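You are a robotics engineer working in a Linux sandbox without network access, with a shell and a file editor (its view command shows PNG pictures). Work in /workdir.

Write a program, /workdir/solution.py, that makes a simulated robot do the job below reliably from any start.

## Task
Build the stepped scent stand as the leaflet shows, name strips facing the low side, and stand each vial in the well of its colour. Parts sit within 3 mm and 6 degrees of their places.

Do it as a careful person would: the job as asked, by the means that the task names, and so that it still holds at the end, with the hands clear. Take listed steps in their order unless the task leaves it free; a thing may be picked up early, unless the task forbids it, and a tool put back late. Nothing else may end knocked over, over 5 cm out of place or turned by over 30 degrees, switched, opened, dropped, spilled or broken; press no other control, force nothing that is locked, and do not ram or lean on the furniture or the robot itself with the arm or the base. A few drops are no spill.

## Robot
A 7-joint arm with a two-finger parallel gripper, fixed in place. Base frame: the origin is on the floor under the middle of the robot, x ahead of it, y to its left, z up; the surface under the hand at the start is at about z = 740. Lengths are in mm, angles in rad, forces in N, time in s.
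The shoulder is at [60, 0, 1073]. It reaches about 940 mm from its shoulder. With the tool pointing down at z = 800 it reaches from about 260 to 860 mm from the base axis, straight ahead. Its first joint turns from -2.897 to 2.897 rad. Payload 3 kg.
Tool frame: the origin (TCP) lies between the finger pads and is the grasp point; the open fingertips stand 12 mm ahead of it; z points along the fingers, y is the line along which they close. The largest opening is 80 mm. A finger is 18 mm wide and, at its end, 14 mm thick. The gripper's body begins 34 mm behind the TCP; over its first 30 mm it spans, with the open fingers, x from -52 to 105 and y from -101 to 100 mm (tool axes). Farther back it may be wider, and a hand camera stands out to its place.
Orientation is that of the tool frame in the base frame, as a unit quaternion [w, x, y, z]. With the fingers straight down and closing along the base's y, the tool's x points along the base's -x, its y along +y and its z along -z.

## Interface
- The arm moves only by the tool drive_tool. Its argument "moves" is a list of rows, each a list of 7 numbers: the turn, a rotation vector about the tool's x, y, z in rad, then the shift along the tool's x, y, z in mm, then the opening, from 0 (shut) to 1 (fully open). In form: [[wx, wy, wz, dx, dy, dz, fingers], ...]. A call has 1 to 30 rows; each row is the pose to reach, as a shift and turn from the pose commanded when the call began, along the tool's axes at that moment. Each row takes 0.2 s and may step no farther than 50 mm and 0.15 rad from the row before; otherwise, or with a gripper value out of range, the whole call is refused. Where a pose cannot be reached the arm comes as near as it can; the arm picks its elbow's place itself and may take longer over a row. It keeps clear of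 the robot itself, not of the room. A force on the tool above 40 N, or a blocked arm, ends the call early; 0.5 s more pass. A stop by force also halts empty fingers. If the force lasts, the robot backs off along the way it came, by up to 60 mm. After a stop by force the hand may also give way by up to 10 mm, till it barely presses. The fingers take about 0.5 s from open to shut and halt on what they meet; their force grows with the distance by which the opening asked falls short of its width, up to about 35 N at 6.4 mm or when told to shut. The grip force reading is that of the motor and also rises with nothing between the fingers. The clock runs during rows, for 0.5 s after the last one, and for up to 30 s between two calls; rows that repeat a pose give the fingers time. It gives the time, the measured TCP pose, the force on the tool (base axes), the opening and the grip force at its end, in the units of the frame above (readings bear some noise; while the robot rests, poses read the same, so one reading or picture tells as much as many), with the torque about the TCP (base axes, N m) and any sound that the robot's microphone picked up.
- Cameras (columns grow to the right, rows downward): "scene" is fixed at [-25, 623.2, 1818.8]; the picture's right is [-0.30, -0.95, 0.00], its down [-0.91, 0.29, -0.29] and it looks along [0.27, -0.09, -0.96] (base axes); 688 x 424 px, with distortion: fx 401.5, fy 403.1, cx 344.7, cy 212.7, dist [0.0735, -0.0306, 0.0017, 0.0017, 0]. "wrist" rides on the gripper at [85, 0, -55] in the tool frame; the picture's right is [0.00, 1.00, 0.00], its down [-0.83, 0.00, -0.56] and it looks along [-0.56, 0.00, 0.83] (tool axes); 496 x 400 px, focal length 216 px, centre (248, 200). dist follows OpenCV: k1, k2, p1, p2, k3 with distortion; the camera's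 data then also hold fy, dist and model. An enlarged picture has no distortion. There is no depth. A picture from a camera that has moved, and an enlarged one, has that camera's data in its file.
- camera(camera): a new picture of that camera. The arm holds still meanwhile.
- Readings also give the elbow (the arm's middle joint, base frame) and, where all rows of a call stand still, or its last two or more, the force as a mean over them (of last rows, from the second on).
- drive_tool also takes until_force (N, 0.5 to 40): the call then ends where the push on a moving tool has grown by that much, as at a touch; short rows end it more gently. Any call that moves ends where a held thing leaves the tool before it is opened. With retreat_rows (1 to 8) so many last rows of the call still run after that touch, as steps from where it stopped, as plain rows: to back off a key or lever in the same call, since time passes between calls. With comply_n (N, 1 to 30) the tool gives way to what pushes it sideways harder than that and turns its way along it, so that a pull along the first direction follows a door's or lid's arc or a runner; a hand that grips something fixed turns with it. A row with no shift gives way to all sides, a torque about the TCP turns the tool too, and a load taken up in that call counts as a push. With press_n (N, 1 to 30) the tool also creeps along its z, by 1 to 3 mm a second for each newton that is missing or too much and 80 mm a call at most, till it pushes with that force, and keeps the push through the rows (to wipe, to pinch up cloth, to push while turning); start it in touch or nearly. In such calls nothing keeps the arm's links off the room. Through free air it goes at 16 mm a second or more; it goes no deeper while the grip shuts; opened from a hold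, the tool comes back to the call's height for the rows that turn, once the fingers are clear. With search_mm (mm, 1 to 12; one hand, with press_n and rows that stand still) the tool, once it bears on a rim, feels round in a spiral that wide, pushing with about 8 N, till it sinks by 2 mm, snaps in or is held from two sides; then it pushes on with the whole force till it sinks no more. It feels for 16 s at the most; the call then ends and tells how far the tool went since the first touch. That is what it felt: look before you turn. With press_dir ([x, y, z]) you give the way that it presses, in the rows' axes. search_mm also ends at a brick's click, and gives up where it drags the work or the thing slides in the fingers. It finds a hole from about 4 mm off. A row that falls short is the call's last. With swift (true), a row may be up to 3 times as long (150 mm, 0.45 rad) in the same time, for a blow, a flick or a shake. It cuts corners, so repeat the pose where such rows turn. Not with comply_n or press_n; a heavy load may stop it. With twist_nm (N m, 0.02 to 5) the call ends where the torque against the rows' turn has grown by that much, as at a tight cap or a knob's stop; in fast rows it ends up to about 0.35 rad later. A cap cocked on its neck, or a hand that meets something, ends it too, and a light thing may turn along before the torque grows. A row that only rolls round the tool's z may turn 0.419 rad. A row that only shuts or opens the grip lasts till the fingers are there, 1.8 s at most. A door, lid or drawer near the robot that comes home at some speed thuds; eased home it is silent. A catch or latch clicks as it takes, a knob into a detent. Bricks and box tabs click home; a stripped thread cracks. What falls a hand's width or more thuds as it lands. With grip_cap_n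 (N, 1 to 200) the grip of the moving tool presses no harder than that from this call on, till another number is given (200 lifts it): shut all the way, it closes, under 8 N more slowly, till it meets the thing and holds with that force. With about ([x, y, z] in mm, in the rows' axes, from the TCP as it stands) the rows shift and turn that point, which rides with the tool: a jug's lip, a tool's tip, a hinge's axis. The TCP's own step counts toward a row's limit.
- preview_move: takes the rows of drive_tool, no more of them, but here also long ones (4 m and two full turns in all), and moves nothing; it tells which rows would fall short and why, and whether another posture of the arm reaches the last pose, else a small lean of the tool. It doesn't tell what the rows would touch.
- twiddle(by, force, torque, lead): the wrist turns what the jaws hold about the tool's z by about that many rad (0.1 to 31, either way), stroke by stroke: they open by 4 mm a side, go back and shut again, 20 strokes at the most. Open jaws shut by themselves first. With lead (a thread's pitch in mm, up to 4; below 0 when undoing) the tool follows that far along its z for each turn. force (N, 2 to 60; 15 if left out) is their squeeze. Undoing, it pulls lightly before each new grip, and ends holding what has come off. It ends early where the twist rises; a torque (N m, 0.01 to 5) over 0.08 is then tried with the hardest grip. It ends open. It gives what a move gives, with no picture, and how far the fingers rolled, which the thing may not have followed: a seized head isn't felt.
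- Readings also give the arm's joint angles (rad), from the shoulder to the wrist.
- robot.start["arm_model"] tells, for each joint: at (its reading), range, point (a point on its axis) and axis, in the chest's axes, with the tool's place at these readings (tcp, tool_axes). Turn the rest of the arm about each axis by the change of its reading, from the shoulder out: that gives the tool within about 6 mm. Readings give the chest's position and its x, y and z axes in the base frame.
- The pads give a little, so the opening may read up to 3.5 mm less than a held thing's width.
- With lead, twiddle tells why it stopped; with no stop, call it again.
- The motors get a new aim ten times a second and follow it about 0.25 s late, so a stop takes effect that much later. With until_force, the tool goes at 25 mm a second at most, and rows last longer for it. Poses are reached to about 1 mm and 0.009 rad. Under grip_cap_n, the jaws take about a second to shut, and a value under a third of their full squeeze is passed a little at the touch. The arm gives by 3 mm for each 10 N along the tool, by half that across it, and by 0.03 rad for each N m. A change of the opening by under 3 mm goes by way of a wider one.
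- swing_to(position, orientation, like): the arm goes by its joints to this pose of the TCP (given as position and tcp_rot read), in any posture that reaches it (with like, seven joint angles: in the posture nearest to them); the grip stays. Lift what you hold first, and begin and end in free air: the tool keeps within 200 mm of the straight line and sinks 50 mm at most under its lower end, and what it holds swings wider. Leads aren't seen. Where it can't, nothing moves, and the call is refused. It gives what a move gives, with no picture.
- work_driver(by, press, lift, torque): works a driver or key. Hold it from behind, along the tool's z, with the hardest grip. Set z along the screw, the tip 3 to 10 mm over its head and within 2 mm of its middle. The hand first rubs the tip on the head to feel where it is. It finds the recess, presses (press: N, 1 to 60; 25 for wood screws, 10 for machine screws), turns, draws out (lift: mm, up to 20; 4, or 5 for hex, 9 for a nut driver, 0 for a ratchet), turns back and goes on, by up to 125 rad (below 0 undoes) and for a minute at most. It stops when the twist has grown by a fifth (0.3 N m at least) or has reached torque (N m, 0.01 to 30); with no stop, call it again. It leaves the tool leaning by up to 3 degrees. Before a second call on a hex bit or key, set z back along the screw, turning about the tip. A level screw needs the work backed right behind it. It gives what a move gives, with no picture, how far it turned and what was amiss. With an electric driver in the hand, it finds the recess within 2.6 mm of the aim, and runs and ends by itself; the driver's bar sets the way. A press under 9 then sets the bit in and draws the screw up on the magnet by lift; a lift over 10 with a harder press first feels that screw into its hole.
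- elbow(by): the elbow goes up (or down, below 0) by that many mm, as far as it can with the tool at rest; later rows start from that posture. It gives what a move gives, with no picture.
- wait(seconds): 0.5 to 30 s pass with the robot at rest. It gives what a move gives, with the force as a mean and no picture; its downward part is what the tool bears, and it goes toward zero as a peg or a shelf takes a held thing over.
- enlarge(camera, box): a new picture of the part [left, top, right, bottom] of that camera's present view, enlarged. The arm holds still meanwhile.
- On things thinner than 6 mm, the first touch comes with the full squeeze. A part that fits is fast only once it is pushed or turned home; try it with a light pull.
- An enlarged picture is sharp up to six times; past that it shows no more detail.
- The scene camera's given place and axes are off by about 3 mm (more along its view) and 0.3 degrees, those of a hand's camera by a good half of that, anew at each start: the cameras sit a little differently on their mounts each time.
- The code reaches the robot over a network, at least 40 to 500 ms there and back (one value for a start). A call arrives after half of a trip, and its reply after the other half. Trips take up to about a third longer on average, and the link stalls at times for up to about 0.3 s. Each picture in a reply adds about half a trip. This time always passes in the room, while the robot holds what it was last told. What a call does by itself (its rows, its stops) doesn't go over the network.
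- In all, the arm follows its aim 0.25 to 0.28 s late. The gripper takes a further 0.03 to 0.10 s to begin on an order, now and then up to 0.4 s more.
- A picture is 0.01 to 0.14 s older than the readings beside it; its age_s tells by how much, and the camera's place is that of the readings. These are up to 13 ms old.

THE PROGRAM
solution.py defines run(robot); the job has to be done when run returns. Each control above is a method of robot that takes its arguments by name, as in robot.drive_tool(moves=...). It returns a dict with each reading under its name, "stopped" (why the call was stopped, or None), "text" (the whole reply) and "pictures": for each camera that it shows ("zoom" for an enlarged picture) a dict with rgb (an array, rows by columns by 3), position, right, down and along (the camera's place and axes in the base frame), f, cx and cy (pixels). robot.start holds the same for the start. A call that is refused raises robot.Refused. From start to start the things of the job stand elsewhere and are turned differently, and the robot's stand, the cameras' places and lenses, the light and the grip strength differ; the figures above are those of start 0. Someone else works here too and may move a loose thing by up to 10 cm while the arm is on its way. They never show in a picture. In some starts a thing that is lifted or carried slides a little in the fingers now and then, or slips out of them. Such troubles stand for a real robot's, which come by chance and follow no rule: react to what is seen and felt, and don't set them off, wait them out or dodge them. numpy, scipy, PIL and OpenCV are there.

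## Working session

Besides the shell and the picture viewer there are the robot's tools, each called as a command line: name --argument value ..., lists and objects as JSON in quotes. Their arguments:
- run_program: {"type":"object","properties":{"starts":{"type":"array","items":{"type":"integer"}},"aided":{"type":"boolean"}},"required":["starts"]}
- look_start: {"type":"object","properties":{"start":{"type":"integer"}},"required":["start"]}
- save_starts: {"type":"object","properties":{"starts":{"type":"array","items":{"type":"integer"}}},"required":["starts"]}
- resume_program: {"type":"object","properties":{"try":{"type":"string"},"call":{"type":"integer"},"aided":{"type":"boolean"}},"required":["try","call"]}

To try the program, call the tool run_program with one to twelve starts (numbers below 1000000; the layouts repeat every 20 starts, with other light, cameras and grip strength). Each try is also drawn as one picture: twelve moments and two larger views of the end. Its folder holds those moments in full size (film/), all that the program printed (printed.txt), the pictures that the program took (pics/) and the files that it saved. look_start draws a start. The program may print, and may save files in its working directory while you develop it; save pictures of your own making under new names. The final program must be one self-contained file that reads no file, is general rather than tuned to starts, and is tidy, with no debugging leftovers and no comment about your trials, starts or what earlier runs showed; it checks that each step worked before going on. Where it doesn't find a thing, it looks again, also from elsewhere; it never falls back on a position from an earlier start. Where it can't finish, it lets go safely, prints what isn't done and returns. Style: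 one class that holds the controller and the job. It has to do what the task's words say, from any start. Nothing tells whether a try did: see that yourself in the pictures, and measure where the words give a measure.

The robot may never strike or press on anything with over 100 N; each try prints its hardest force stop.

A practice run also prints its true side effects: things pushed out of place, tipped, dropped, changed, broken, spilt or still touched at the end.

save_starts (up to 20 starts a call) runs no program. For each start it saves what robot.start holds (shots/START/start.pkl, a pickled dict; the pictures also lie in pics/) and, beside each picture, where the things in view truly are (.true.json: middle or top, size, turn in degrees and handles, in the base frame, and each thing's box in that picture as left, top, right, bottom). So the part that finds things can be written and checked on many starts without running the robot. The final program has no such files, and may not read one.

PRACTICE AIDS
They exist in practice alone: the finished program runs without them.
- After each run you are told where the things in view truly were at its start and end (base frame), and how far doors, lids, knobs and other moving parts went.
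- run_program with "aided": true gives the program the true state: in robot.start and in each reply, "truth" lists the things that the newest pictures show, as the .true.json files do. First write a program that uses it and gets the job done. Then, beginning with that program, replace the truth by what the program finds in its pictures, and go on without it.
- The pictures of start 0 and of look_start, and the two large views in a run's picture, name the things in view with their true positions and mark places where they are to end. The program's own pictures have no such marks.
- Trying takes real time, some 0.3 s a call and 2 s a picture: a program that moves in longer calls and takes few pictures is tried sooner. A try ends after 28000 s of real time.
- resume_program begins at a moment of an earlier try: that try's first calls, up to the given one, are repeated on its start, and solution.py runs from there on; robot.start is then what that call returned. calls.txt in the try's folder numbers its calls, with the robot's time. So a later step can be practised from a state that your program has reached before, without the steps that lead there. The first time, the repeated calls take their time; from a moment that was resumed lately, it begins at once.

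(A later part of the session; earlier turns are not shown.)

```bash
cd /workdir && ls -la . src dev && cat src/a_geometry.py src/b_parts.py
```

```text
.:
total 44
drwxr-xr-x  9 agent agent 4096 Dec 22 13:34 .
drwxr-xr-x 22 root  root  4096 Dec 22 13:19 ..
drwxr-xr-x  2 agent agent 4096 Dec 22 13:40 dev
drwxr-xr-x  2 agent agent 4096 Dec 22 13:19 pics
drwxr-xr-x 17 agent agent 4096 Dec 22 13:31 runs
drwxr-xr-x 42 agent agent 4096 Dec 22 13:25 shots
-rw-r--r--  1 agent agent 2442 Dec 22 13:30 solution.py
drwxr-xr-x  2 agent agent 4096 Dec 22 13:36 src
drwxr-xr-x  3 agent agent 4096 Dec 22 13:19 start0
drwxr-xr-x  2 agent agent 4096 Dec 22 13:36 view

dev:
total 552
drwxr-xr-x 2 agent agent   4096 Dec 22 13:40 .
drwxr-xr-x 9 agent agent   4096 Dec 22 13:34 ..
-rw-r--r-- 1 agent agent    972 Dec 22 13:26 a1.py
-rw-r--r-- 1 agent agent   1141 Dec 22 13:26 a2.py
-rw-r--r-- 1 agent agent    573 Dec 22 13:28 a3.py
-rw-r--r-- 1 agent agent    695 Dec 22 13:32 a4.py
-rw-r--r-- 1 agent agent   1515 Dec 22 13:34 a5.py
-rw-r--r-- 1 agent agent    282 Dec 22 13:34 build.py
-rw-r--r-- 1 agent agent 383433 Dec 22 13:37 col.pkl
-rw-r--r-- 1 agent agent   1196 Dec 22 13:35 ds.py
-rw-r--r-- 1 agent agent  62664 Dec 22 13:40 layouts.pkl
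-rw-r--r-- 1 agent agent   1298 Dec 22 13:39 layouts.py
-rw-r--r-- 1 agent agent    317 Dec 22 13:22 mont.py
-rw-r--r-- 1 agent agent  29489 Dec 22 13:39 sol.py
-rw-r--r-- 1 agent agent    797 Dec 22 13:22 survey.py
-rw-r--r-- 1 agent agent    426 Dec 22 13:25 survey2.py
-rw-r--r-- 1 agent agent    541 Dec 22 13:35 t1.py
-rw-r--r-- 1 agent agent    716 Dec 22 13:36 t2.py
-rw-r--r-- 1 agent agent   1519 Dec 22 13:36 t3.py
-rw-r--r-- 1 agent agent    372 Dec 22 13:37 t4.py
-rw-r--r-- 1 agent agent    322 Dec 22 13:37 t5.py
-rw-r--r-- 1 agent agent   1599 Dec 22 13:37 t6.py
-rw-r--r-- 1 agent agent   2054 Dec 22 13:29 xlib.py

src:
total 48
drwxr-xr-x 2 agent agent  4096 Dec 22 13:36 .
drwxr-xr-x 9 agent agent  4096 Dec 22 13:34 ..
-rw-r--r-- 1 agent agent  4330 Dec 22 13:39 a_geometry.py
-rw-r--r-- 1 agent agent  7179 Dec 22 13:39 b_parts.py
-rw-r--r-- 1 agent agent  4489 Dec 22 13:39 c_arm.py
-rw-r--r-- 1 agent agent 13491 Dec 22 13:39 d_vision.py
"""Builds the stepped scent stand and stands each vial in the well of its colour.

Lengths are in mm and angles in rad. A pose is a 4 x 4 matrix. A part's frame has its
origin under the middle of its foot; in the stand's frame the low side is -y.
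"""
from functools import lru_cache
from itertools import product
from types import SimpleNamespace as Record

import cv2
import numpy as np
from scipy import fft, ndimage
from scipy.optimize import linear_sum_assignment
from scipy.spatial import ConvexHull
from scipy.spatial.transform import Rotation

DEG = np.pi / 180
X, Y, Z = np.eye(3)


# ---------------------------------------------------------------- poses and solids

def pose(shift=(0, 0, 0), turn=(0, 0, 0)):
    out = np.eye(4)
    out[:3, :3] = cv2.Rodrigues(np.array(turn, float))[0]
    out[:3, 3] = shift
    return out


def inverse(frame):
    out = np.eye(4)
    out[:3, :3] = frame[:3, :3].T
    out[:3, 3] = -frame[:3, 3] @ frame[:3, :3]
    return out


def apply(frame, points):
    return np.asarray(points) @ frame[:3, :3].T + frame[:3, 3]


def raised(frame, height):
    return pose(height * Z) @ frame


def turn_of(frame):
    return Rotation.from_matrix(frame[:3, :3]).as_rotvec()


def nudge(twist, centre):
    """The motion that turns by twist[3:] about centre and then shifts by twist[:3]."""
    return pose(centre + twist[:3], twist[3:]) @ pose(-centre)


def norm(vectors):
    return np.linalg.norm(vectors, axis=-1)


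def unit(vectors):
    return vectors / (norm(vectors)[..., None] + 1e-12)


def wrap(angle, middle=0.0):
    return (angle - middle + np.pi) % (2 * np.pi) - np.pi + middle


def corners(xs, ys, zs):
    return list(product(xs, ys, zs))


def circle(radius, z, x=0.0, sides=24):
    angles = np.arange(sides) * 2 * np.pi / sides
    return [(x + radius * np.cos(a), radius * np.sin(a), z) for a in angles]


def body(*lumps, pitch=5.0):
    """A union of convex lumps, each given by its corners: their planes and edge points."""
    planes, first, points = [], [], []
    for lump in lumps:
        hull = ConvexHull(np.array(lump, float))
        faces, face_of = np.unique(hull.equations.round(5) + 0.0, axis=0, return_inverse=True)
        first.append(sum(map(len, planes)))
        planes.append(faces)
        for i, k in product(range(len(hull.simplices)), range(3)):
            if face_of.flat[i] < face_of.flat[hull.neighbors[i, k]]:
                a, b = hull.points[np.delete(hull.simplices[i], k)]
                points.append(np.linspace(a, b, int(norm(b - a) / pitch) + 2))
    points = np.unique(np.vstack(points).round(2), axis=0)
    centre = (points.min(0) + points.max(0)) / 2
    return Record(planes=np.vstack(planes), first=first, points=points, centre=centre,
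                  radius=norm(points - centre).max(), lumps=[np.array(c, float) for c in lumps])


def outside(solid, points):
    """How far points lie outside a body, at least; negative inside."""
    heights = solid.planes[:, :3] @ points.T + solid.planes[:, 3:]
    return np.min([lump.max(0) for lump in np.split(heights, solid.first[1:])], axis=0)


def gap(a, pose_a, b, pose_b, enough):
    """The distance between two bodies, told only up to `enough`."""
    least = enough
    b_in_a = inverse(pose_a) @ pose_b
    if norm(apply(b_in_a, b.centre) - a.centre) > a.radius + b.radius + enough:
        return least
    for solid, other, frame in ((a, b, b_in_a), (b, a, inverse(b_in_a))):
        points = apply(frame, other.points)
        points = points[norm(points - solid.centre) < solid.radius + enough]
        if len(points):
            least = min(least, outside(solid, points).min())
    return least


def hides(solid, frame, eye, points):
    """Which points the body hides from the eye."""
    back = inverse(frame)
    normals, offsets = solid.planes[:, :3], solid.planes[:, 3:] + 0.25
    at_point = normals @ apply(back, points).T + offsets
    slope = normals @ apply(back, eye)[:, None] + offsets - at_point + 1e-9
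    crossing = -at_point / slope
    hidden = np.zeros(len(points), bool)
    for enters, leaves in zip(np.split(np.where(slope < 0, crossing, 0), solid.first[1:]),
                              np.split(np.where(slope > 0, crossing, 1), solid.first[1:])):
        hidden |= enters.max(0).clip(0) < leaves.min(0).clip(None, 1)
    return hidden


# ---------------------------------------------------------------- the kit

SLOT_X, SLOT_FLOOR = 92.0, 8.0
RACK_X, RACK_FLOOR = 32.0, 4.0
STEPS = ((-50.0, 26.0), (0.0, 60.0), (50.0, 94.0))  # middle and height, from the low side on
WELLS, WELL_FLOOR = (52.0, 0.0, -52.0), 4.0
ROWS = {"base note shelf": ("black", "red", "brown"),  # from the low step up, in WELLS' order
        "heart note shelf": ("blue", "purple", "pink"),
        "top note shelf": ("green", "orange", "yellow")}

PAINTS = {  # hue and its leeway in degrees, range of saturation, range of brightness
    "black": (0, 180, 0, 0.27, 0, 0.8), "red": (0, 12, 0.28, 1, 0.4, 3),
    "brown": (20, 12, 0.18, 0.6, 0.2, 1.15), "blue": (220, 25, 0.15, 1, 0.4, 3),
    "purple": (272, 27, 0.15, 1, 0.4, 3), "pink": (338, 22, 0.12, 0.5, 0.45, 3),
    "green": (120, 50, 0.15, 1, 0.35, 3), "orange": (25, 11, 0.5, 1, 0.7, 3),
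    "yellow": (51, 10, 0.25, 1, 0.45, 3), "beech": (33, 9, 0.15, 0.65, 0.3, 3),
    "paper": (0, 180, 0, 0.16, 0.95, 3)}


def line(a, b, trim=1.5, pitch=3.0):
    """Samples of an edge that a picture shows: rows of point and direction."""
    a, b = np.array(a, float), np.array(b, float)
    way = unit(b - a)
    count = int((norm(b - a) - 2 * trim) / pitch) + 2
    return np.hstack([np.linspace(a + trim * way, b - trim * way, count), [way] * count])


def loop(points, **how):
    return np.vstack([line(a, b, **how) for a, b in zip(points, np.roll(points, 1, 0))])


def rectangle(x, half_x, half_y, z, **how):
    return loop([(x + i * half_x, k * half_y, z) for i, k in ((1, 1), (-1, 1), (-1, -1), (1, -1))],
                **how)


def ring(radius, z, x=0.0, sides=32):
    points = np.array(circle(radius, z, x, sides))
    return np.hstack([points, np.cross(Z, points - (x, 0, z)) / radius])


def grasps_at(point, closing, approach, width, leans, cost):
    """Grasps with the pads' middle at a point, leaning about the line along which they close."""
    grasps = []
    for side, lean in product((-1, 1), leans):
        square = pose(point)
        square[:3, :3] = np.transpose([np.cross(side * closing, approach), side * closing, approach])
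        grasps.append(Record(pose=square @ pose(turn=lean * DEG * Y) @ pose(-3 * Z), width=width,
                             cost=cost + (lean / 22) ** 2 + abs(lean) / 30))
    return grasps


def slotted_board(half_x, half_y, top, slot_x, floor):
    ys, zs = (-half_y, half_y), (0, top)
    return body(corners((-half_x, half_x), ys, (0, floor)),
                corners((5 - slot_x, slot_x - 5), ys, zs),
                *[corners((s * (slot_x + 5), s * half_x), ys, zs) for s in (-1, 1)],
                *[corners((-half_x, half_x), (s * 75.5, s * half_y), zs) for s in (-1, 1)],
                pitch=10)


def base_shape():
    edges = [rectangle(0, 115, 90, 22, trim=9, pitch=4)]
    edges += [rectangle(x, 6, 76.5, 22, pitch=6) for x in (-SLOT_X, SLOT_X)]
    return Record(body=slotted_board(115, 90, 22, SLOT_X, SLOT_FLOOR), edges=np.vstack(edges),
                  drums=[], skin=corners((-106, -70, -25, 25, 70, 106), (-80, -30, 30, 80), [22]),
                  rests=[pose()])


def rack_shape():
    return Record(body=slotted_board(55, 85, 18, RACK_X, RACK_FLOOR),
                  edges=rectangle(0, 55, 85, 18, trim=6), drums=[],
                  skin=corners((-47, -12, 12, 47), (-78, -40, 0, 40, 78), [18]), rests=[pose()])


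def cheek_shape():
    faces = (-4.5, 4.5)
    profile, lumps, skin, edges = [(75, 0), (-75, 0)], [], [], []
    for y, z in STEPS:
        profile += [(y - 25, z), (y - 9, z), (y - 9, z + 16), (y + 9, z + 16), (y + 9, z),
                    (y + 25, z)]
        lumps += [corners(faces, (y - 25, 75), (0, z)),
                  corners(faces, (y - 9, y + 9), (z - 2, z + 13))
                  + corners(faces, (y - 7, y + 7), [z + 16])]
        skin += [(0, y - 17, z), (0, y, z + 16), (0, y + 17, z)]
        skin += corners(faces, (y - 15, y + 15), (z - 6, z / 2 + 6))
    edges += [loop([(x, y, z) for y, z in profile], trim=3) for x in faces]
    crossings = [(75, 0), (-75, 0), (75, STEPS[2][1])]
    for y, z in STEPS:
        crossings += [(y - 25, z), (y - 7, z + 16), (y + 7, z + 16)]
    edges += [line((-4.5, y, z), (4.5, y, z), pitch=1.6) for y, z in crossings]
    grasps = [grasp for y, z, cost in ((36, 79, 0), (36, 84, 0.5), (50, 88, 1.5), (0, 62, 1),
                                       (0, 52, 1), (-14, 50, 2), (-50, 26, 8))
              for grasp in grasps_at((0, y, z), X, -Z, 9, range(-50, 51, 10), cost)]
    return Record(body=body(*lumps), edges=np.vstack(edges), drums=[], skin=skin, grasps=grasps,
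                  rests=[pose()] + [pose(4.5 * Z, s * 90 * DEG * Y) for s in (-1, 1)])


def shelf_shape():
    edges = [rectangle(0, 110, 22, z, trim=4, pitch=4) for z in (0, 16)]
    edges += [rectangle(x, 5.2, 9.7, z) for x in (-SLOT_X, SLOT_X) for z in (0, 16)]
    edges += [line((x, y, 0), (x, y, 16)) for x in (-109.5, 109.5) for y in (-21.5, 21.5)]
    edges += [ring(radius, 16, x) for x in WELLS for radius in (18.4, 20.5)]
    skin = corners((-103, -80, -26, 26, 80, 103), (-16, 16), (0, 16))
    skin += corners(range(-90, 91, 30), [22], [8])
    grasps = [grasp for x in range(-75, 76, 15) for lean in range(-50, 51, 10)
              for grasp in grasps_at((x, 0, 11 + min(abs(lean) / 20, 2)), Y, -Z, 44, [lean],
                                     (x / 35) ** 2 + abs(x) / 40)]
    return Record(body=body(corners((-110, 110), (-22, 22), (0, 16))), edges=np.vstack(edges),
                  drums=[], skin=skin, grasps=grasps,
                  rests=[pose(), pose(16 * Z, np.pi * X)]
                  + [pose(22 * Z, s * 90 * DEG * X) for s in (-1, 1)])


def vial_shape():
    glass, cap = 11.2, 10.3
    solid = body(circle(glass, 0, sides=12) + circle(glass, 42, sides=12),
                 circle(cap, 41, sides=12) + circle(cap, 64, sides=12), pitch=8)
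    edges = [ring(cap - 0.3, 63.8), ring(cap, 45.3), ring(glass, 37.5), ring(glass, 11)]
    drums = [(cap, z) for z in range(48, 63, 2)] + [(glass, z) for z in range(9, 38, 2)]
    skin = circle(5, 64, sides=8) + circle(cap, 51, sides=12) + circle(cap, 58, sides=12)
    grasps = [grasp for z, cost in ((54, 0), (58, 1.5)) for lean in range(-50, 51, 5)
              for grasp in grasps_at((0, 0, z), Y, -Z, 20.6, [lean], cost)[:1]]
    return Record(body=solid, edges=np.vstack(edges), drums=drums, skin=skin, grasps=grasps,
                  rests=[pose(), pose(glass * Z, 90 * DEG * Y)])


def leaflet_shape():
    def printed(*spots):
        return [(x, up * np.sin(35 * DEG) - 96, up * np.cos(35 * DEG) + 8) for x, up in spots]
    sheet = printed((-210, 0), (210, 0), (210, 315), (-210, 315))
    plan = printed((58, 10.5), (145, 10.5), (145, 75), (58, 75))
    return Record(body=body(sheet + corners((-210, 210), (-96, 96), [0]), pitch=12),
                  edges=np.vstack([loop(sheet, pitch=12), loop(plan, trim=4)]), drums=[],
                  skin=printed(*product((-190, -165, -30, 30, 175), (20, 45, 70))), rests=[pose()])


BASE, RACK, CHEEK = base_shape(), rack_shape(), cheek_shape()
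SHELF, VIAL, LEAFLET = shelf_shape(), vial_shape(), leaflet_shape()
```

```bash
cd /workdir && cat src/c_arm.py src/d_vision.py
```

```text
# ---------------------------------------------------------------- the robot

UPPER_ARM, FOREARM, FOREARM_BEND = 326.6, 392.8, 12.1 * DEG
WRIST_BACK, WRIST_SIDE = 207.0, 88.0
FULL_OPENING = 80.0

HAND = body(corners((-19, 19), (-101, 101), [-34]) + corners((-32, 32), (-104, 104), [-100]),
            corners((-52, -20), (-18, 18), (-84, -42)),
            corners((74, 106), (-16, 16), (-80, -46)),
            corners([30], (-8, 8), (-102, -86)) + corners([80], (-8, 8), (-82, -64)),
            corners((-42, 42), (-94, 106), (-136, -100)),
            circle(50, -100, sides=10) + circle(50, -290, sides=10), pitch=12)
WRIST = body(corners((-300, 55), (-125, 125), (-58, 58)), pitch=25)
PADS = Record(drums=[], body=body(HAND.lumps[0]), edges=np.vstack([  # of the open fingers
    line(np.multiply(a, (1, side, 1)), np.multiply(b, (1, side, 1)), trim=0, pitch=1)
    for side in (-1, 1)
    for a, b in (((9, 42, 9.1), (9, 48, 9.1)), ((9, 49.3, -4), (9, 49.3, 7)),
                 ((7, 48.1, -5.6), (-7, 48.1, -5.6)), ((-9, 42, -5.6), (-9, 47, -5.6)))]))
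POINTING_DOWN = pose(turn=np.pi * Y)


@lru_cache
def fingers(opening):
    lumps = []
    for side in (-1, 1):
        def section(half_x, inner, outer, z):
            return corners((-half_x, half_x), side * (opening / 2 + np.array([inner, outer])), [z])
        knuckle = section(9.5, 0, 16, -9)
        lumps += [section(6.5, 0, 14, 12) + section(9, 0, 14, 9.5) + knuckle,
                  knuckle + section(11, 10, 26.5, -24) + section(11, 8, 26.5, -36)]
    return body(*lumps)


def tilt_of(tool):
    return np.arccos(np.clip(-tool[2, 2], -1, 1))


def posture(shoulder, tool):
    """The arm at a tool pose, elbow up: spare reach, wrist angles and the wrist's pose."""
    axis = tool[:3, 2]
    knuckle = tool[:3, 3] - WRIST_BACK * axis - shoulder
    forearm = unit(knuckle)
    for _ in range(5):
        outward = unit(forearm - (forearm @ axis) * axis)
        wrist = knuckle - WRIST_SIDE * outward
        span, ahead = norm(wrist), unit(wrist * (1, 1, 0))
        cosine = (span ** 2 + FOREARM ** 2 - UPPER_ARM ** 2) / (2 * span * FOREARM)
        dip = np.arccos(min(cosine, 1)) - np.arcsin(wrist[2] / span)
        forearm = ahead * np.cos(dip + FOREARM_BEND) - Z * np.sin(dip + FOREARM_BEND)
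    frame = pose(shoulder + wrist, np.arctan2(ahead[1], ahead[0]) * Z) @ pose(turn=dip * Y)
    return Record(spare=UPPER_ARM + FOREARM - span, wrist=frame,
                  twist=np.arccos(np.clip(np.cross(outward, axis) @ frame[:3, 1], -1, 1)),
                  bend=np.arctan2(forearm @ outward, forearm @ axis),
                  roll=wrap(np.arctan2(outward @ tool[:3, 1], -outward @ tool[:3, 0]), -45 * DEG))


def to_polar(shoulder, tool):
    """A tool pose as bearing, distance and height from the shoulder, roll, and lean (two)."""
    x, y, _ = tool[:3, 3] - shoulder
    bearing = np.arctan2(y, x)
    lean = unit(np.cross(-tool[2, :3], Z)) * tilt_of(tool)
    upright = tool @ pose(turn=-lean)
    roll = bearing - np.arctan2(-upright[1, 0], -upright[0, 0])
    return np.array([bearing, np.hypot(x, y), tool[2, 3],
                     wrap(roll, posture(shoulder, tool).roll), *lean[:2]])


def from_polar(shoulder, polar, spare=-np.inf):
    """The tool pose of polar values, drawn in as far as needed to keep some spare reach."""
    bearing, distance, height, roll, *lean = polar
    ahead = np.array([np.cos(bearing), np.sin(bearing), 0])
    tool = pose((*shoulder[:2], height) + distance * ahead, (bearing - roll) * Z)
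    tool = tool @ POINTING_DOWN @ pose(turn=(*lean, 0))
    for _ in range(4):
        lack = spare - posture(shoulder, tool).spare
        if lack < 0.2:
            break
        tool[:3, 3] -= lack * ahead
    return tool


def paced(poses, stride, swing):
    """Poses along a path, at most a stride and a swing apart, easing in and out."""
    moves = [(b[:3, 3] - a[:3, 3], turn_of(inverse(a) @ b)) for a, b in zip(poses, poses[1:])]
    marks = np.cumsum([0] + [max(norm(s) / stride, norm(t) / swing, 1e-6) for s, t in moves])
    count = int(np.ceil(marks[-1])) + (2 if marks[-1] * stride > 10 and stride > 5 else 0)
    steps = np.minimum(np.arange(1, count + 1), np.arange(count, 0, -1)).clip(0, 3)
    out = []
    for at in np.interp(np.cumsum(steps) / steps.sum() * marks[-1], marks, range(len(marks))):
        i = min(int(at), len(moves) - 1)
        out.append(pose(moves[i][0] * (at - i)) @ poses[i] @ pose(turn=moves[i][1] * (at - i)))
    return out


# ---------------------------------------------------------------- seeing

OPPONENT = np.float32([[0.33, 0.34, 0.33], [0.7, -0.7, 0], [0.45, 0.45, -0.9]])
FAINT_EDGE = 2.5  # grey levels per pixel


def project(view, points):
    """Pixels and depths of points."""
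    local = apply(inverse(view.camera), points)
    depth = local[..., 2].clip(1e-3)
    return local[..., :2] * view.f / depth[..., None] + view.centre, depth


def sample(image, pixels, blend=cv2.INTER_LINEAR):
    return cv2.remap(image, pixels.clip(-9, 9999).astype(np.float32), None, blend)


def make_view(picture, mount, tool, opening):
    """A picture with its camera's pose, its gradients and the pixels clear of the hand."""
    given = pose(picture["position"])
    given[:3, :3] = np.transpose([picture["right"], picture["down"], picture["along"]])
    view = Record(given=given, camera=given @ mount, f=picture["f"], tool=tool,
                  centre=np.array([picture["cx"], picture["cy"]]) - 0.5)
    rgb = cv2.GaussianBlur(np.float32(picture["rgb"]), (0, 0), 0.7)
    clear = np.pad(np.ones((rgb.shape[0] - 6, rgb.shape[1] - 6), np.uint8), 3)
    for lump in fingers(round(opening)).lumps + HAND.lumps[:1]:
        pixels = project(view, apply(tool, lump[lump[:, 2] > -40]))[0]
        hull = cv2.convexHull(pixels.astype(np.int32))
        cv2.fillConvexPoly(clear, hull, 0)
        cv2.polylines(clear, [hull], True, 0, int(view.f / 30))
    view.clear = clear
    channels = rgb @ OPPONENT.T
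    view.slopes = [cv2.Scharr(channels, cv2.CV_32F, *way, scale=1 / 32) for way in ((1, 0), (0, 1))]
    plain = (clear > 0) & (rgb.min(2) > 0.72 * rgb.max(2)) & (rgb.min(2) > 80)
    view.colour = rgb / np.float32(np.median(rgb[plain], 0) if plain.sum() > 500 else 170)
    return view


def in_sight(view, points, blockers):
    """Which points the picture shows; blockers are pairs of body and pose."""
    pixels, depth = project(view, points)
    seen = (sample(view.clear, pixels[None], cv2.INTER_NEAREST)[0] > 0) & (depth > 15)
    eye = view.camera[:3, 3]
    rays = unit(points - eye)
    for solid, frame in blockers:
        middle = apply(frame, solid.centre) - eye
        near = seen & (middle @ middle - (rays @ middle) ** 2 < solid.radius ** 2)
        if near.any():
            seen[near] = ~hides(solid, frame, eye, points[near])
    return seen


def outline(shape, frame, eye):
    """A shape's edge samples, with the flanks of its round parts as seen from the eye."""
    edges = [shape.edges]
    x, y, _ = apply(inverse(frame), eye)
    for (radius, z), side in product(shape.drums if np.hypot(x, y) > 15 else [], (-1, 1)):
        angle = np.arctan2(y, x) + side * np.arccos(radius / np.hypot(x, y))
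        edges.append([[radius * np.cos(angle), radius * np.sin(angle), z, 0, 0, 1]])
    edges = np.concatenate(edges)
    return apply(frame, edges[:, :3]), edges[:, 3:] @ frame[:3, :3].T


def match_edges(view, members, blockers, floor, centre, spread):
    """Looks across each visible edge of the members (shape, pose) for edges in the picture.

    Gives, per sample, the offsets and strengths of the edges found, the sample's weight,
    and how its offset follows a twist of the members about the centre.
    """
    eye, axes = view.camera[:3, 3], view.camera[:3, :3]
    points, ways = map(np.vstack, zip(*[outline(*member, eye) for member in members]))
    seen = points[:, 2] > floor + 1.5
    seen &= in_sight(view, points, [(s.body, frame) for s, frame in members] + blockers)
    if not seen.any():
        return None
    points, ways = points[seen], ways[seen]
    pixels, depth = project(view, points)
    along = project(view, points + ways)[0] - pixels
    weight, along = norm(along).clip(0, 1), unit(along)
    across = along[:, ::-1] * (1, -1)
    pull = np.c_[across * view.f, -np.sum(across * (pixels - view.centre), 1)] @ axes.T
    pull /= depth[:, None]
    jacobian = np.hstack([pull, np.cross(points - centre, pull)])

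    reach = np.ceil(np.clip(2.5 * norm(jacobian * spread).max() + 3, 4, 40))
    offsets = np.arange(-reach, reach + 0.1, 0.5)
    probes = pixels[:, None] + offsets[:, None] * across[:, None]
    gx, gy = (sample(slope, probes, cv2.INTER_CUBIC) for slope in view.slopes)
    total = np.sum(gx ** 2 + gy ** 2, 2)
    power = np.sum((gx * across[:, :1, None] + gy * across[:, 1:, None]) ** 2, 2)
    before, here, after = power[:, :-2], power[:, 1:-1], power[:, 2:]
    strength = (4 * power - 3 * total).clip(0) / (total + FAINT_EDGE ** 2)
    strength *= np.sqrt(power / (ndimage.maximum_filter1d(power, 13) + 1e-9))
    strength = strength[:, 1:-1] * (here > before) * (here >= after)
    where = offsets[1:-1] + 0.25 * (after - before) / (2 * here - before - after).clip(1e-6)
    best = np.argsort(-strength, 1)[:, :8]
    return (np.take_along_axis(where, best, 1).clip(-99, 99), np.take_along_axis(strength, best, 1),
            weight, jacobian)


def pull_of_edges(where, strength, weight, moved, blur):
    """Each sample's offset to its likeliest edge, and how far to trust that."""
    vote = strength * np.exp(-0.5 * ((where - moved[:, None]) / blur) ** 2)
    return where[np.arange(len(where)), vote.argmax(1)], vote.max(1) * weight


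def fit(members, views, blockers, floor, spread, rounds=2):
    """Moves the members as one onto their edges in the views.

    spread holds the expected errors along and about the base axes. Gives the motion,
    the share of the visible edges that the pictures bear out, and their amount.
    """
    spread = np.array(spread, float) + 1e-6
    centre = apply(members[0][1], members[0][0].body.centre)
    chance = np.random.default_rng(0)
    twist = np.zeros(6)
    result = Record(motion=pose(), score=0.0, amount=0.0)
    for lap in range(rounds):
        moved = [(shape, nudge(twist, centre) @ frame) for shape, frame in members]
        found = [match_edges(view, moved, blockers, floor, centre, spread / (1 + 2 * lap))
                 for view in views]
        if not any(found):
            break
        where, strength, weight, jacobian = map(np.concatenate, zip(*filter(None, found)))
        step = np.zeros(6)
        scatter = np.median(norm(jacobian * spread))
        some = chance.permutation(len(where))[:200]
        for scale in (1.2, 0.6, 0.3) if lap == 0 and scatter > 0.7 else ():
            trials = step + np.vstack([np.zeros(6), chance.normal(size=(300, 6))]) * spread * scale
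            miss = np.float32(where[some]) - np.float32(trials @ jacobian[some].T)[..., None]
            votes = strength[some] * np.exp(-0.5 * (miss / max(1, 0.3 * scale * float(scatter))) ** 2)
            step = trials[np.argmax(votes.max(2) @ weight[some] / weight[some].sum()
                                    - 0.003 * np.sum((trials / spread) ** 2, 1))]
        for blur in (1.5, 1.5, 1.2, 1.2, 1.0, 1.0, 0.8, 0.8):
            offset, trust = pull_of_edges(where, strength, weight, jacobian @ step, blur)
            step = np.linalg.solve(jacobian.T * trust @ jacobian + np.diag(spread ** -2),
                                   jacobian.T @ (trust * offset) - twist / spread ** 2)
        twist += step
        result = Record(motion=nudge(twist, centre), score=trust.sum() / weight.sum(),
                        amount=weight.sum())
    return result


def calibrate(members, views, blockers, floor, mount):
    """One step of fitting the camera's mount to the finger pads and to things on the table.

    Gives the new mount, the table's rise and each member's motion.
    """
    spread = np.array([3] * 3 + [0.01] * 3 + [10] + [5, 5, 0.05] * len(members))
    normal, target = np.diag(spread ** -2), np.zeros(len(spread))
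    target[:6] = -np.r_[mount[:3, 3], turn_of(mount)] / spread[:6] ** 2
    sights = [(i, member, view) for (i, member), view in product(enumerate(members), views)]
    sights += [(None, (PADS, view.tool), Record(**{**vars(view), "clear": view.clear | 1}))
               for view in views]
    for i, (shape, frame), view in sights:
        alone = fit([(shape, frame)], [view], blockers, floor, (2, 2, 2, 0, 0, 0.005), rounds=1)
        moved = alone.motion @ frame
        centre, eye, axes = frame[:3, 3], view.camera[:3, 3], view.camera[:3, :3]
        found = match_edges(view, [(shape, moved)], blockers, floor, centre, 0)
        if alone.score < 0.35 or alone.amount < 20 or not found:
            continue
        *edges, jacobian = found
        offset, trust = pull_of_edges(*edges, np.zeros(len(jacobian)), 0.8)
        offset += jacobian @ np.r_[moved[:3, 3] - centre, turn_of(alone.motion)]
        rows = np.zeros((len(offset), len(spread)))
        rows[:, :3] = -jacobian[:, :3] @ axes
        rows[:, 3:6] = -(jacobian[:, 3:] + np.cross(centre - eye, jacobian[:, :3])) @ axes
        if i is not None:
            rows[:, [7 + 3 * i, 8 + 3 * i, 6, 9 + 3 * i]] = jacobian[:, [0, 1, 2, 5]]
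        normal += rows.T * trust @ rows
        target += rows.T @ (trust * offset)
    step = np.linalg.solve(normal, target)
    motions = [nudge(np.array([x, y, step[6], 0, 0, yaw]), frame[:3, 3])
               for (x, y, yaw), (_, frame) in zip(step[7:].reshape(-1, 3), members)]
    return mount @ pose(step[:3], step[3:6]), step[6], motions


def colours_at(points, views, blockers):
    """The colours seen at the points, as multiples of each picture's plain grey."""
    seen = [sample(view.colour, project(view, points)[0][None])[0][in_sight(view, points, blockers)]
            for view in views]
    return np.vstack(seen)


def paint_share(colours, paint):
    """The share of the colours that fit a paint."""
    hue, leeway, least, most, darkest, lightest = PAINTS[paint]
    h, s, v = cv2.cvtColor(colours[None], cv2.COLOR_RGB2HSV)[0].T
    return np.mean((abs((h - hue + 180) % 360 - 180) <= leeway) & (least <= s) & (s <= most)
                   & (darkest <= v) & (v <= lightest))


def make_chart(views, low, high, cell=2.0):
    """A grid over the table on which the views are laid together, level by level."""
    size = [fft.next_fast_len(int(n)) for n in (np.array(high) - low) / cell]
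    return Record(views=views, low=np.array(low, float), cell=cell, size=size, levels={})


def flatten(chart, view, image, z):
    """A picture laid on the chart at height z, and how much each cell of it counts."""
    plane = np.array([[chart.cell, 0, chart.low[0]], [0, chart.cell, chart.low[1]],
                      [0, 0, z], [0, 0, 1]])
    lens = np.array([[view.f, 0, view.centre[0]], [0, view.f, view.centre[1]], [0, 0, 1]])
    warp = lens @ inverse(view.camera)[:3] @ plane
    flat, clear = (cv2.warpPerspective(layer, warp, chart.size,
                                       flags=cv2.INTER_LINEAR | cv2.WARP_INVERSE_MAP)
                   for layer in (image, view.clear))
    columns, rows = (np.arange(n, dtype=np.float32) for n in chart.size)
    a, b, c = map(float, warp[2])
    depth = a * columns + b * rows[:, None] + c
    detail = float(view.f ** 2 * max(view.camera[2, 3] - z, 1)) / depth.clip(30) ** 3
    return flat, clear * (depth > 30) * detail.clip(0, 0.5)


def edge_map(chart, z):
    """Edges that the views agree on at height z: unit numbers with twice the edge's angle."""
    if z not in chart.levels:
        total, weights = 0, 0.03
        for view in chart.views:
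            flat, weight = flatten(chart, view, view.colour @ (160 * OPPONENT.T), z)
            gx, gy = (cv2.Scharr(flat, cv2.CV_32F, *way, scale=1 / 32) for way in ((1, 0), (0, 1)))
            xx, yy, xy = (cv2.transform(p, np.ones((1, 3))) for p in (gx * gx, gy * gy, gx * gy))
            total += (yy - xx - 2j * xy) * (weight / (xx + yy + 2 * FAINT_EDGE ** 2))
            weights += weight
        chart.levels[z] = fft.fft2(total / weights)
    return chart.levels[z]


def sweep(chart, shape, rest, floor, count):
    """The likeliest poses of a shape that rests in one way on a floor."""
    points, ways = outline(shape, rest, 1e4 * Z)
    shown = (abs(ways[:, 2]) < 0.5) & (points[:, 2] > 1.5)
    shown &= ~hides(shape.body, rest, 1e4 * Z, points)
    points, ways = points[shown], ways[shown]
    tall = points[:, 2].max() > 70
    if not tall:
        top = points[:, 2] > points[:, 2].max() - 12
        points, ways = points[top], ways[top]
        points[:, 2] = np.median(points[:, 2])
    round_about = bool(shape.drums) and rest[2, 2] > 0.9
    radius = norm(points[:, :2]).max()
    best = np.full(chart.size[::-1], -1, np.float32)
    heading = np.zeros_like(best)
    for yaw in [0] if round_about else np.arange(0, 2 * np.pi, 2 * chart.cell / radius):
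        turn = pose(turn=yaw * Z)
        cells = np.round(apply(turn, points)[:, :2] / chart.cell).astype(int) % chart.size
        twice = (apply(turn, ways) @ (1, 1j, 0)) ** 2
        spectrum = 0
        for z in np.unique(points[:, 2].round()):
            stencil = np.zeros(best.shape, np.complex64)
            level = points[:, 2].round() == z
            np.add.at(stencil, (cells[level, 1], cells[level, 0]), twice[level])
            spectrum += edge_map(chart, round(floor + z)) * fft.fft2(stencil).conj()
        score = fft.ifft2(spectrum).real
        heading[score > best] = yaw
        best = np.maximum(best, score)
    peaks = np.argwhere((best == ndimage.maximum_filter(best, 9)) & (best > 0.05 * len(points)))
    peaks = sorted(peaks, key=lambda peak: -best[tuple(peak)])[:count]
    return [pose((*(chart.low + peak[::-1] * chart.cell), floor), heading[tuple(peak)] * Z) @ rest
            for peak in peaks]
```

```bash
cd /workdir && cat dev/build.py dev/ds.py dev/xlib.py dev/t3.py dev/mont.py; cat solution.py
```

```text
import glob,sys
s=''.join(open(f).read() for f in sorted(glob.glob('/workdir/src/*.py')))
open('/workdir/dev/sol.py','w').write(s)
if len(sys.argv)>1:
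    if sys.argv[1]!='final':
        for f in sys.argv[1:]: s+='\n\n'+open(f).read()
    open('/workdir/solution.py','w').write(s)
import sys; sys.path.insert(0,'/workdir/dev')
import pickle,time,json
from sol import *
np.set_printoptions(suppress=True,linewidth=170,precision=2)
def tool_of(r):
    q=r['tcp_rot'];T=pose(r['position']);T[:3,:3]=Rotation.from_quat([*q[1:],q[0]]).as_matrix();return T
def load(s):
    L=pickle.load(open(f'/workdir/runs/008_start{s}/log.pkl','rb'))
    T={};V=[]
    for r in L:
        t=r.get('truth',[])
        if isinstance(t,dict): t=t.get('things',t)
        for x in t: T[x['name'],tuple(x['centre'])]=x
        if 'position' in r: last=r
        if 'wrist' in r['pictures']: V.append(make_view(r['pictures']['wrist'],pose(),tool_of(last),last['width'])); V[-1].rgb=r['pictures']['wrist']['rgb']
    return V,[(x['name'],pose((*x['centre'][:2],x['foot_top_z'][0]),x['yaw']*DEG*Z)) for x in T.values()]
def draw(v,members,blockers=(),k=2):
    im=cv2.resize(v.rgb[...,::-1].copy(),None,fx=k,fy=k,interpolation=cv2.INTER_CUBIC)
    B=[(s.body,f) for s,f in members]+list(blockers)
    for s,f in members:
        P,_=outline(s,f,v.camera[:3,3]);P=P[in_sight(v,P,B)]
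        for u in project(v,P)[0]: 
            u=np.round((u+.5)*k-.5).astype(int); im[u[1],u[0]]=(0,255,0)
    return im
import numpy as np, time, pickle, os
from scipy.spatial.transform import Rotation as Rot
def Rq(q): return Rot.from_quat([q[1],q[2],q[3],q[0]]).as_matrix()
def down(yaw,pitch=0):
    # tool x points to azimuth yaw
    c,s=np.cos(np.radians(yaw)),np.sin(np.radians(yaw))
    R=np.array([[c,s,0],[s,-c,0],[0,0,-1.]])
    return R@Rot.from_rotvec([0,np.radians(pitch),0]).as_matrix()
class X:
    def __init__(s,robot):
        s.r=robot; s.last=robot.start; s.p=np.array(s.last['position'],float); s.R=Rq(s.last['tcp_rot']); s.g=1.0; s.log=[]
    def go(s,p=None,R=None,g=None,step=40,hold=0,**kw):
        p=s.p if p is None else np.array(p,float); R=s.R if R is None else R
        if g is not None: s.g=g
        R0=Rq(s.last['tcp_rot']); d=R0.T@(p-s.last['position']); w=Rot.from_matrix(R0.T@R).as_rotvec()
        n=int(max(1,np.ceil(np.linalg.norm(d)/step),np.ceil(np.linalg.norm(w)/0.14)))
        rows=[[*map(float,w*k/n),*map(float,d*k/n),s.g] for k in list(range(1,n+1))+[n]*hold]
        t=time.time()
        r=s.r.drive_tool(moves=rows,**kw); s.last=r
        s.p,s.R=p,R
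        e=np.array(r['position'])-p; ew=Rot.from_matrix(Rq(r['tcp_rot'])@R.T).as_rotvec()
        print('go',p.round(1),'err',e.round(1),(ew*1000).round(1),'F',r['wrist_force'],'w',r['width'],r['gripper_force'],'q',r['joint angles'],r['stopped'],list(r['pictures']),'t',r['time'],'%.1f'%(time.time()-t))
        s.log.append(r)
        return r
    def cam(s,c='wrist'):
        t=time.time();r=s.r.camera(camera=c); r['pose']=(s.last['position'],s.last['tcp_rot']); s.log.append(r); print('cam %.1f'%(time.time()-t)); return r
    def zoom(s,box,c='wrist'):
        t=time.time();r=s.r.enlarge(camera=c,box=[int(b) for b in box]); r['pose']=(s.last['position'],s.last['tcp_rot']); s.log.append(r); print('zoom %.1f'%(time.time()-t),r['text']); return r
    def save(s): pickle.dump(s.log,open('log.pkl','wb'))
def proj(c,P):
    d=np.asarray(P,float)-c['position']; z=d@c['along']
    return np.stack([c['cx']+c['f']*(d@c['right'])/z,c['cy']+c['f']*(d@c['down'])/z],-1)
from ds import *
SH={'slotted':BASE,'rack':RACK,'shelf':SHELF,'vial':VIAL,'leaflet':LEAFLET,'stepped':CHEEK}
def shape(n):
    for k in SH:
        if k in n: return SH[k]
COL={}
for s in range(20,30):
    V,T=load(s)
    T=[(n,shape(n),f) for n,f in T if shape(n)]
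    B=[(sh.body,f) for n,sh,f in T if sh is CHEEK]
    M=[(sh,f) for n,sh,f in T if sh is SHELF or sh is BASE or sh is VIAL]; M0=list(M)
    mount=pose();fl=740;t=time.time()
    for it in range(3):
        mount,dz,mo=calibrate(M,V,B,fl,mount);fl+=dz
        M=[(sh,m@f) for m,(sh,f) in zip(mo,M)]
        for v in V:v.camera=v.given@mount
    E=np.array([a[1][:3,3]-b[1][:3,3] for a,b in zip(M,M0)])
    print(s,'%.1fs'%(time.time()-t),mount[:3,3],turn_of(mount)/DEG,'floor %.2f'%fl,'err',E.mean(0),E.std(0))
    P=np.array([v.camera[:2,3] for v in V]); lo,hi=P.min(0)-200,P.max(0)+400
    C=sweep(make_chart(V,lo,hi,3.),LEAFLET,pose(),fl,8)
    G=[f for n,sh,f in T if sh is LEAFLET]
    R=[fit([(LEAFLET,c)],V,[],fl,(8,8,0,0,0,.02)) for c in C]
    print('   leaflet',[(int(norm((r.motion@c)[:2,3]-G[0][:2,3])) if G else -1,int(r.score*100),int(r.amount)) for r,c in zip(R,C)])
    for n,sh,f in T:
        f=raised(f,fl-740);f=fit([(sh,f)],V,[],fl,(2,2,0,0,0,.01)).motion@f
        COL.setdefault(n,[]).append(colours_at(apply(f,sh.skin),V,[(sh.body,f)]+B))
        if sh is SHELF:
            for x,c in zip(WELLS,ROWS[n]): COL.setdefault('ring '+c,[]).append(colours_at(apply(f,circle(15.8,16,x)),V,[]))
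pickle.dump(COL,open('dev/col.pkl','wb'))
import sys,numpy as np
from PIL import Image
out=sys.argv[1];nc=int(sys.argv[2]);fs=sys.argv[3:]
ims=[Image.open(f).convert('RGB') for f in fs]
w=max(i.width for i in ims);h=max(i.height for i in ims)
M=Image.new('RGB',(w*nc,h*((len(ims)+nc-1)//nc)))
for k,i in enumerate(ims):M.paste(i,(k%nc*w,k//nc*h))
M.save(out)
import numpy as np, time, pickle, os
from scipy.spatial.transform import Rotation as Rot
def Rq(q): return Rot.from_quat([q[1],q[2],q[3],q[0]]).as_matrix()
def down(yaw,pitch=0):
    # tool x points to azimuth yaw
    c,s=np.cos(np.radians(yaw)),np.sin(np.radians(yaw))
    R=np.array([[c,s,0],[s,-c,0],[0,0,-1.]])
    return R@Rot.from_rotvec([0,np.radians(pitch),0]).as_matrix()
class X:
    def __init__(s,robot):
        s.r=robot; s.last=robot.start; s.p=np.array(s.last['position'],float); s.R=Rq(s.last['tcp_rot']); s.g=1.0; s.log=[]
    def go(s,p=None,R=None,g=None,step=40,hold=0,**kw):
        p=s.p if p is None else np.array(p,float); R=s.R if R is None else R
        if g is not None: s.g=g
        R0=Rq(s.last['tcp_rot']); d=R0.T@(p-s.last['position']); w=Rot.from_matrix(R0.T@R).as_rotvec()
        n=int(max(1,np.ceil(np.linalg.norm(d)/step),np.ceil(np.linalg.norm(w)/0.14)))
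        rows=[[*map(float,w*k/n),*map(float,d*k/n),s.g] for k in list(range(1,n+1))+[n]*hold]
        t=time.time()
        r=s.r.drive_tool(moves=rows,**kw); s.last=r
        s.p,s.R=p,R
        e=np.array(r['position'])-p; ew=Rot.from_matrix(Rq(r['tcp_rot'])@R.T).as_rotvec()

        s.log.append(r)
        return r
    def cam(s,c='wrist'):
        t=time.time();r=s.r.camera(camera=c); r['pose']=(s.last['position'],s.last['tcp_rot']); s.log.append(r);  return r
    def zoom(s,box,c='wrist'):
        t=time.time();r=s.r.enlarge(camera=c,box=[int(b) for b in box]); r['pose']=(s.last['position'],s.last['tcp_rot']); s.log.append(r);  return r
    def save(s): pickle.dump(s.log,open('log.pkl','wb'))
def proj(c,P):
    d=np.asarray(P,float)-c['position']; z=d@c['along']
    return np.stack([c['cx']+c['f']*(d@c['right'])/z,c['cy']+c['f']*(d@c['down'])/z],-1)
def run(robot):
    x=X(robot)
    x.log.append(dict(robot.start))
    sc=robot.start['pictures']['scene']
    P=sc['position']+sc['along']*(740-sc['position'][2])/sc['along'][2]
    a0=np.degrees(np.arctan2(P[1],P[0]-60))
    p=x.p; a1=np.degrees(np.arctan2(p[1],p[0]-60))
    sg=1 if a1<a0 else -1
    x.go([p[0],p[1],1050],down(a1+180))
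    for r,z,As in ((400,1030,(-50,-25,0,25,50)),(640,1050,(50,30,10,-10,-30,-50))):
        for a in As:
            a=a0+sg*a
            x.go([60+r*np.cos(np.radians(a)),r*np.sin(np.radians(a)),z],down(a+180),hold=2)
            x.cam()
    x.go([60+400*np.cos(np.radians(a)),400*np.sin(np.radians(a)),z])
    x.cam('scene')
    x.save()
```

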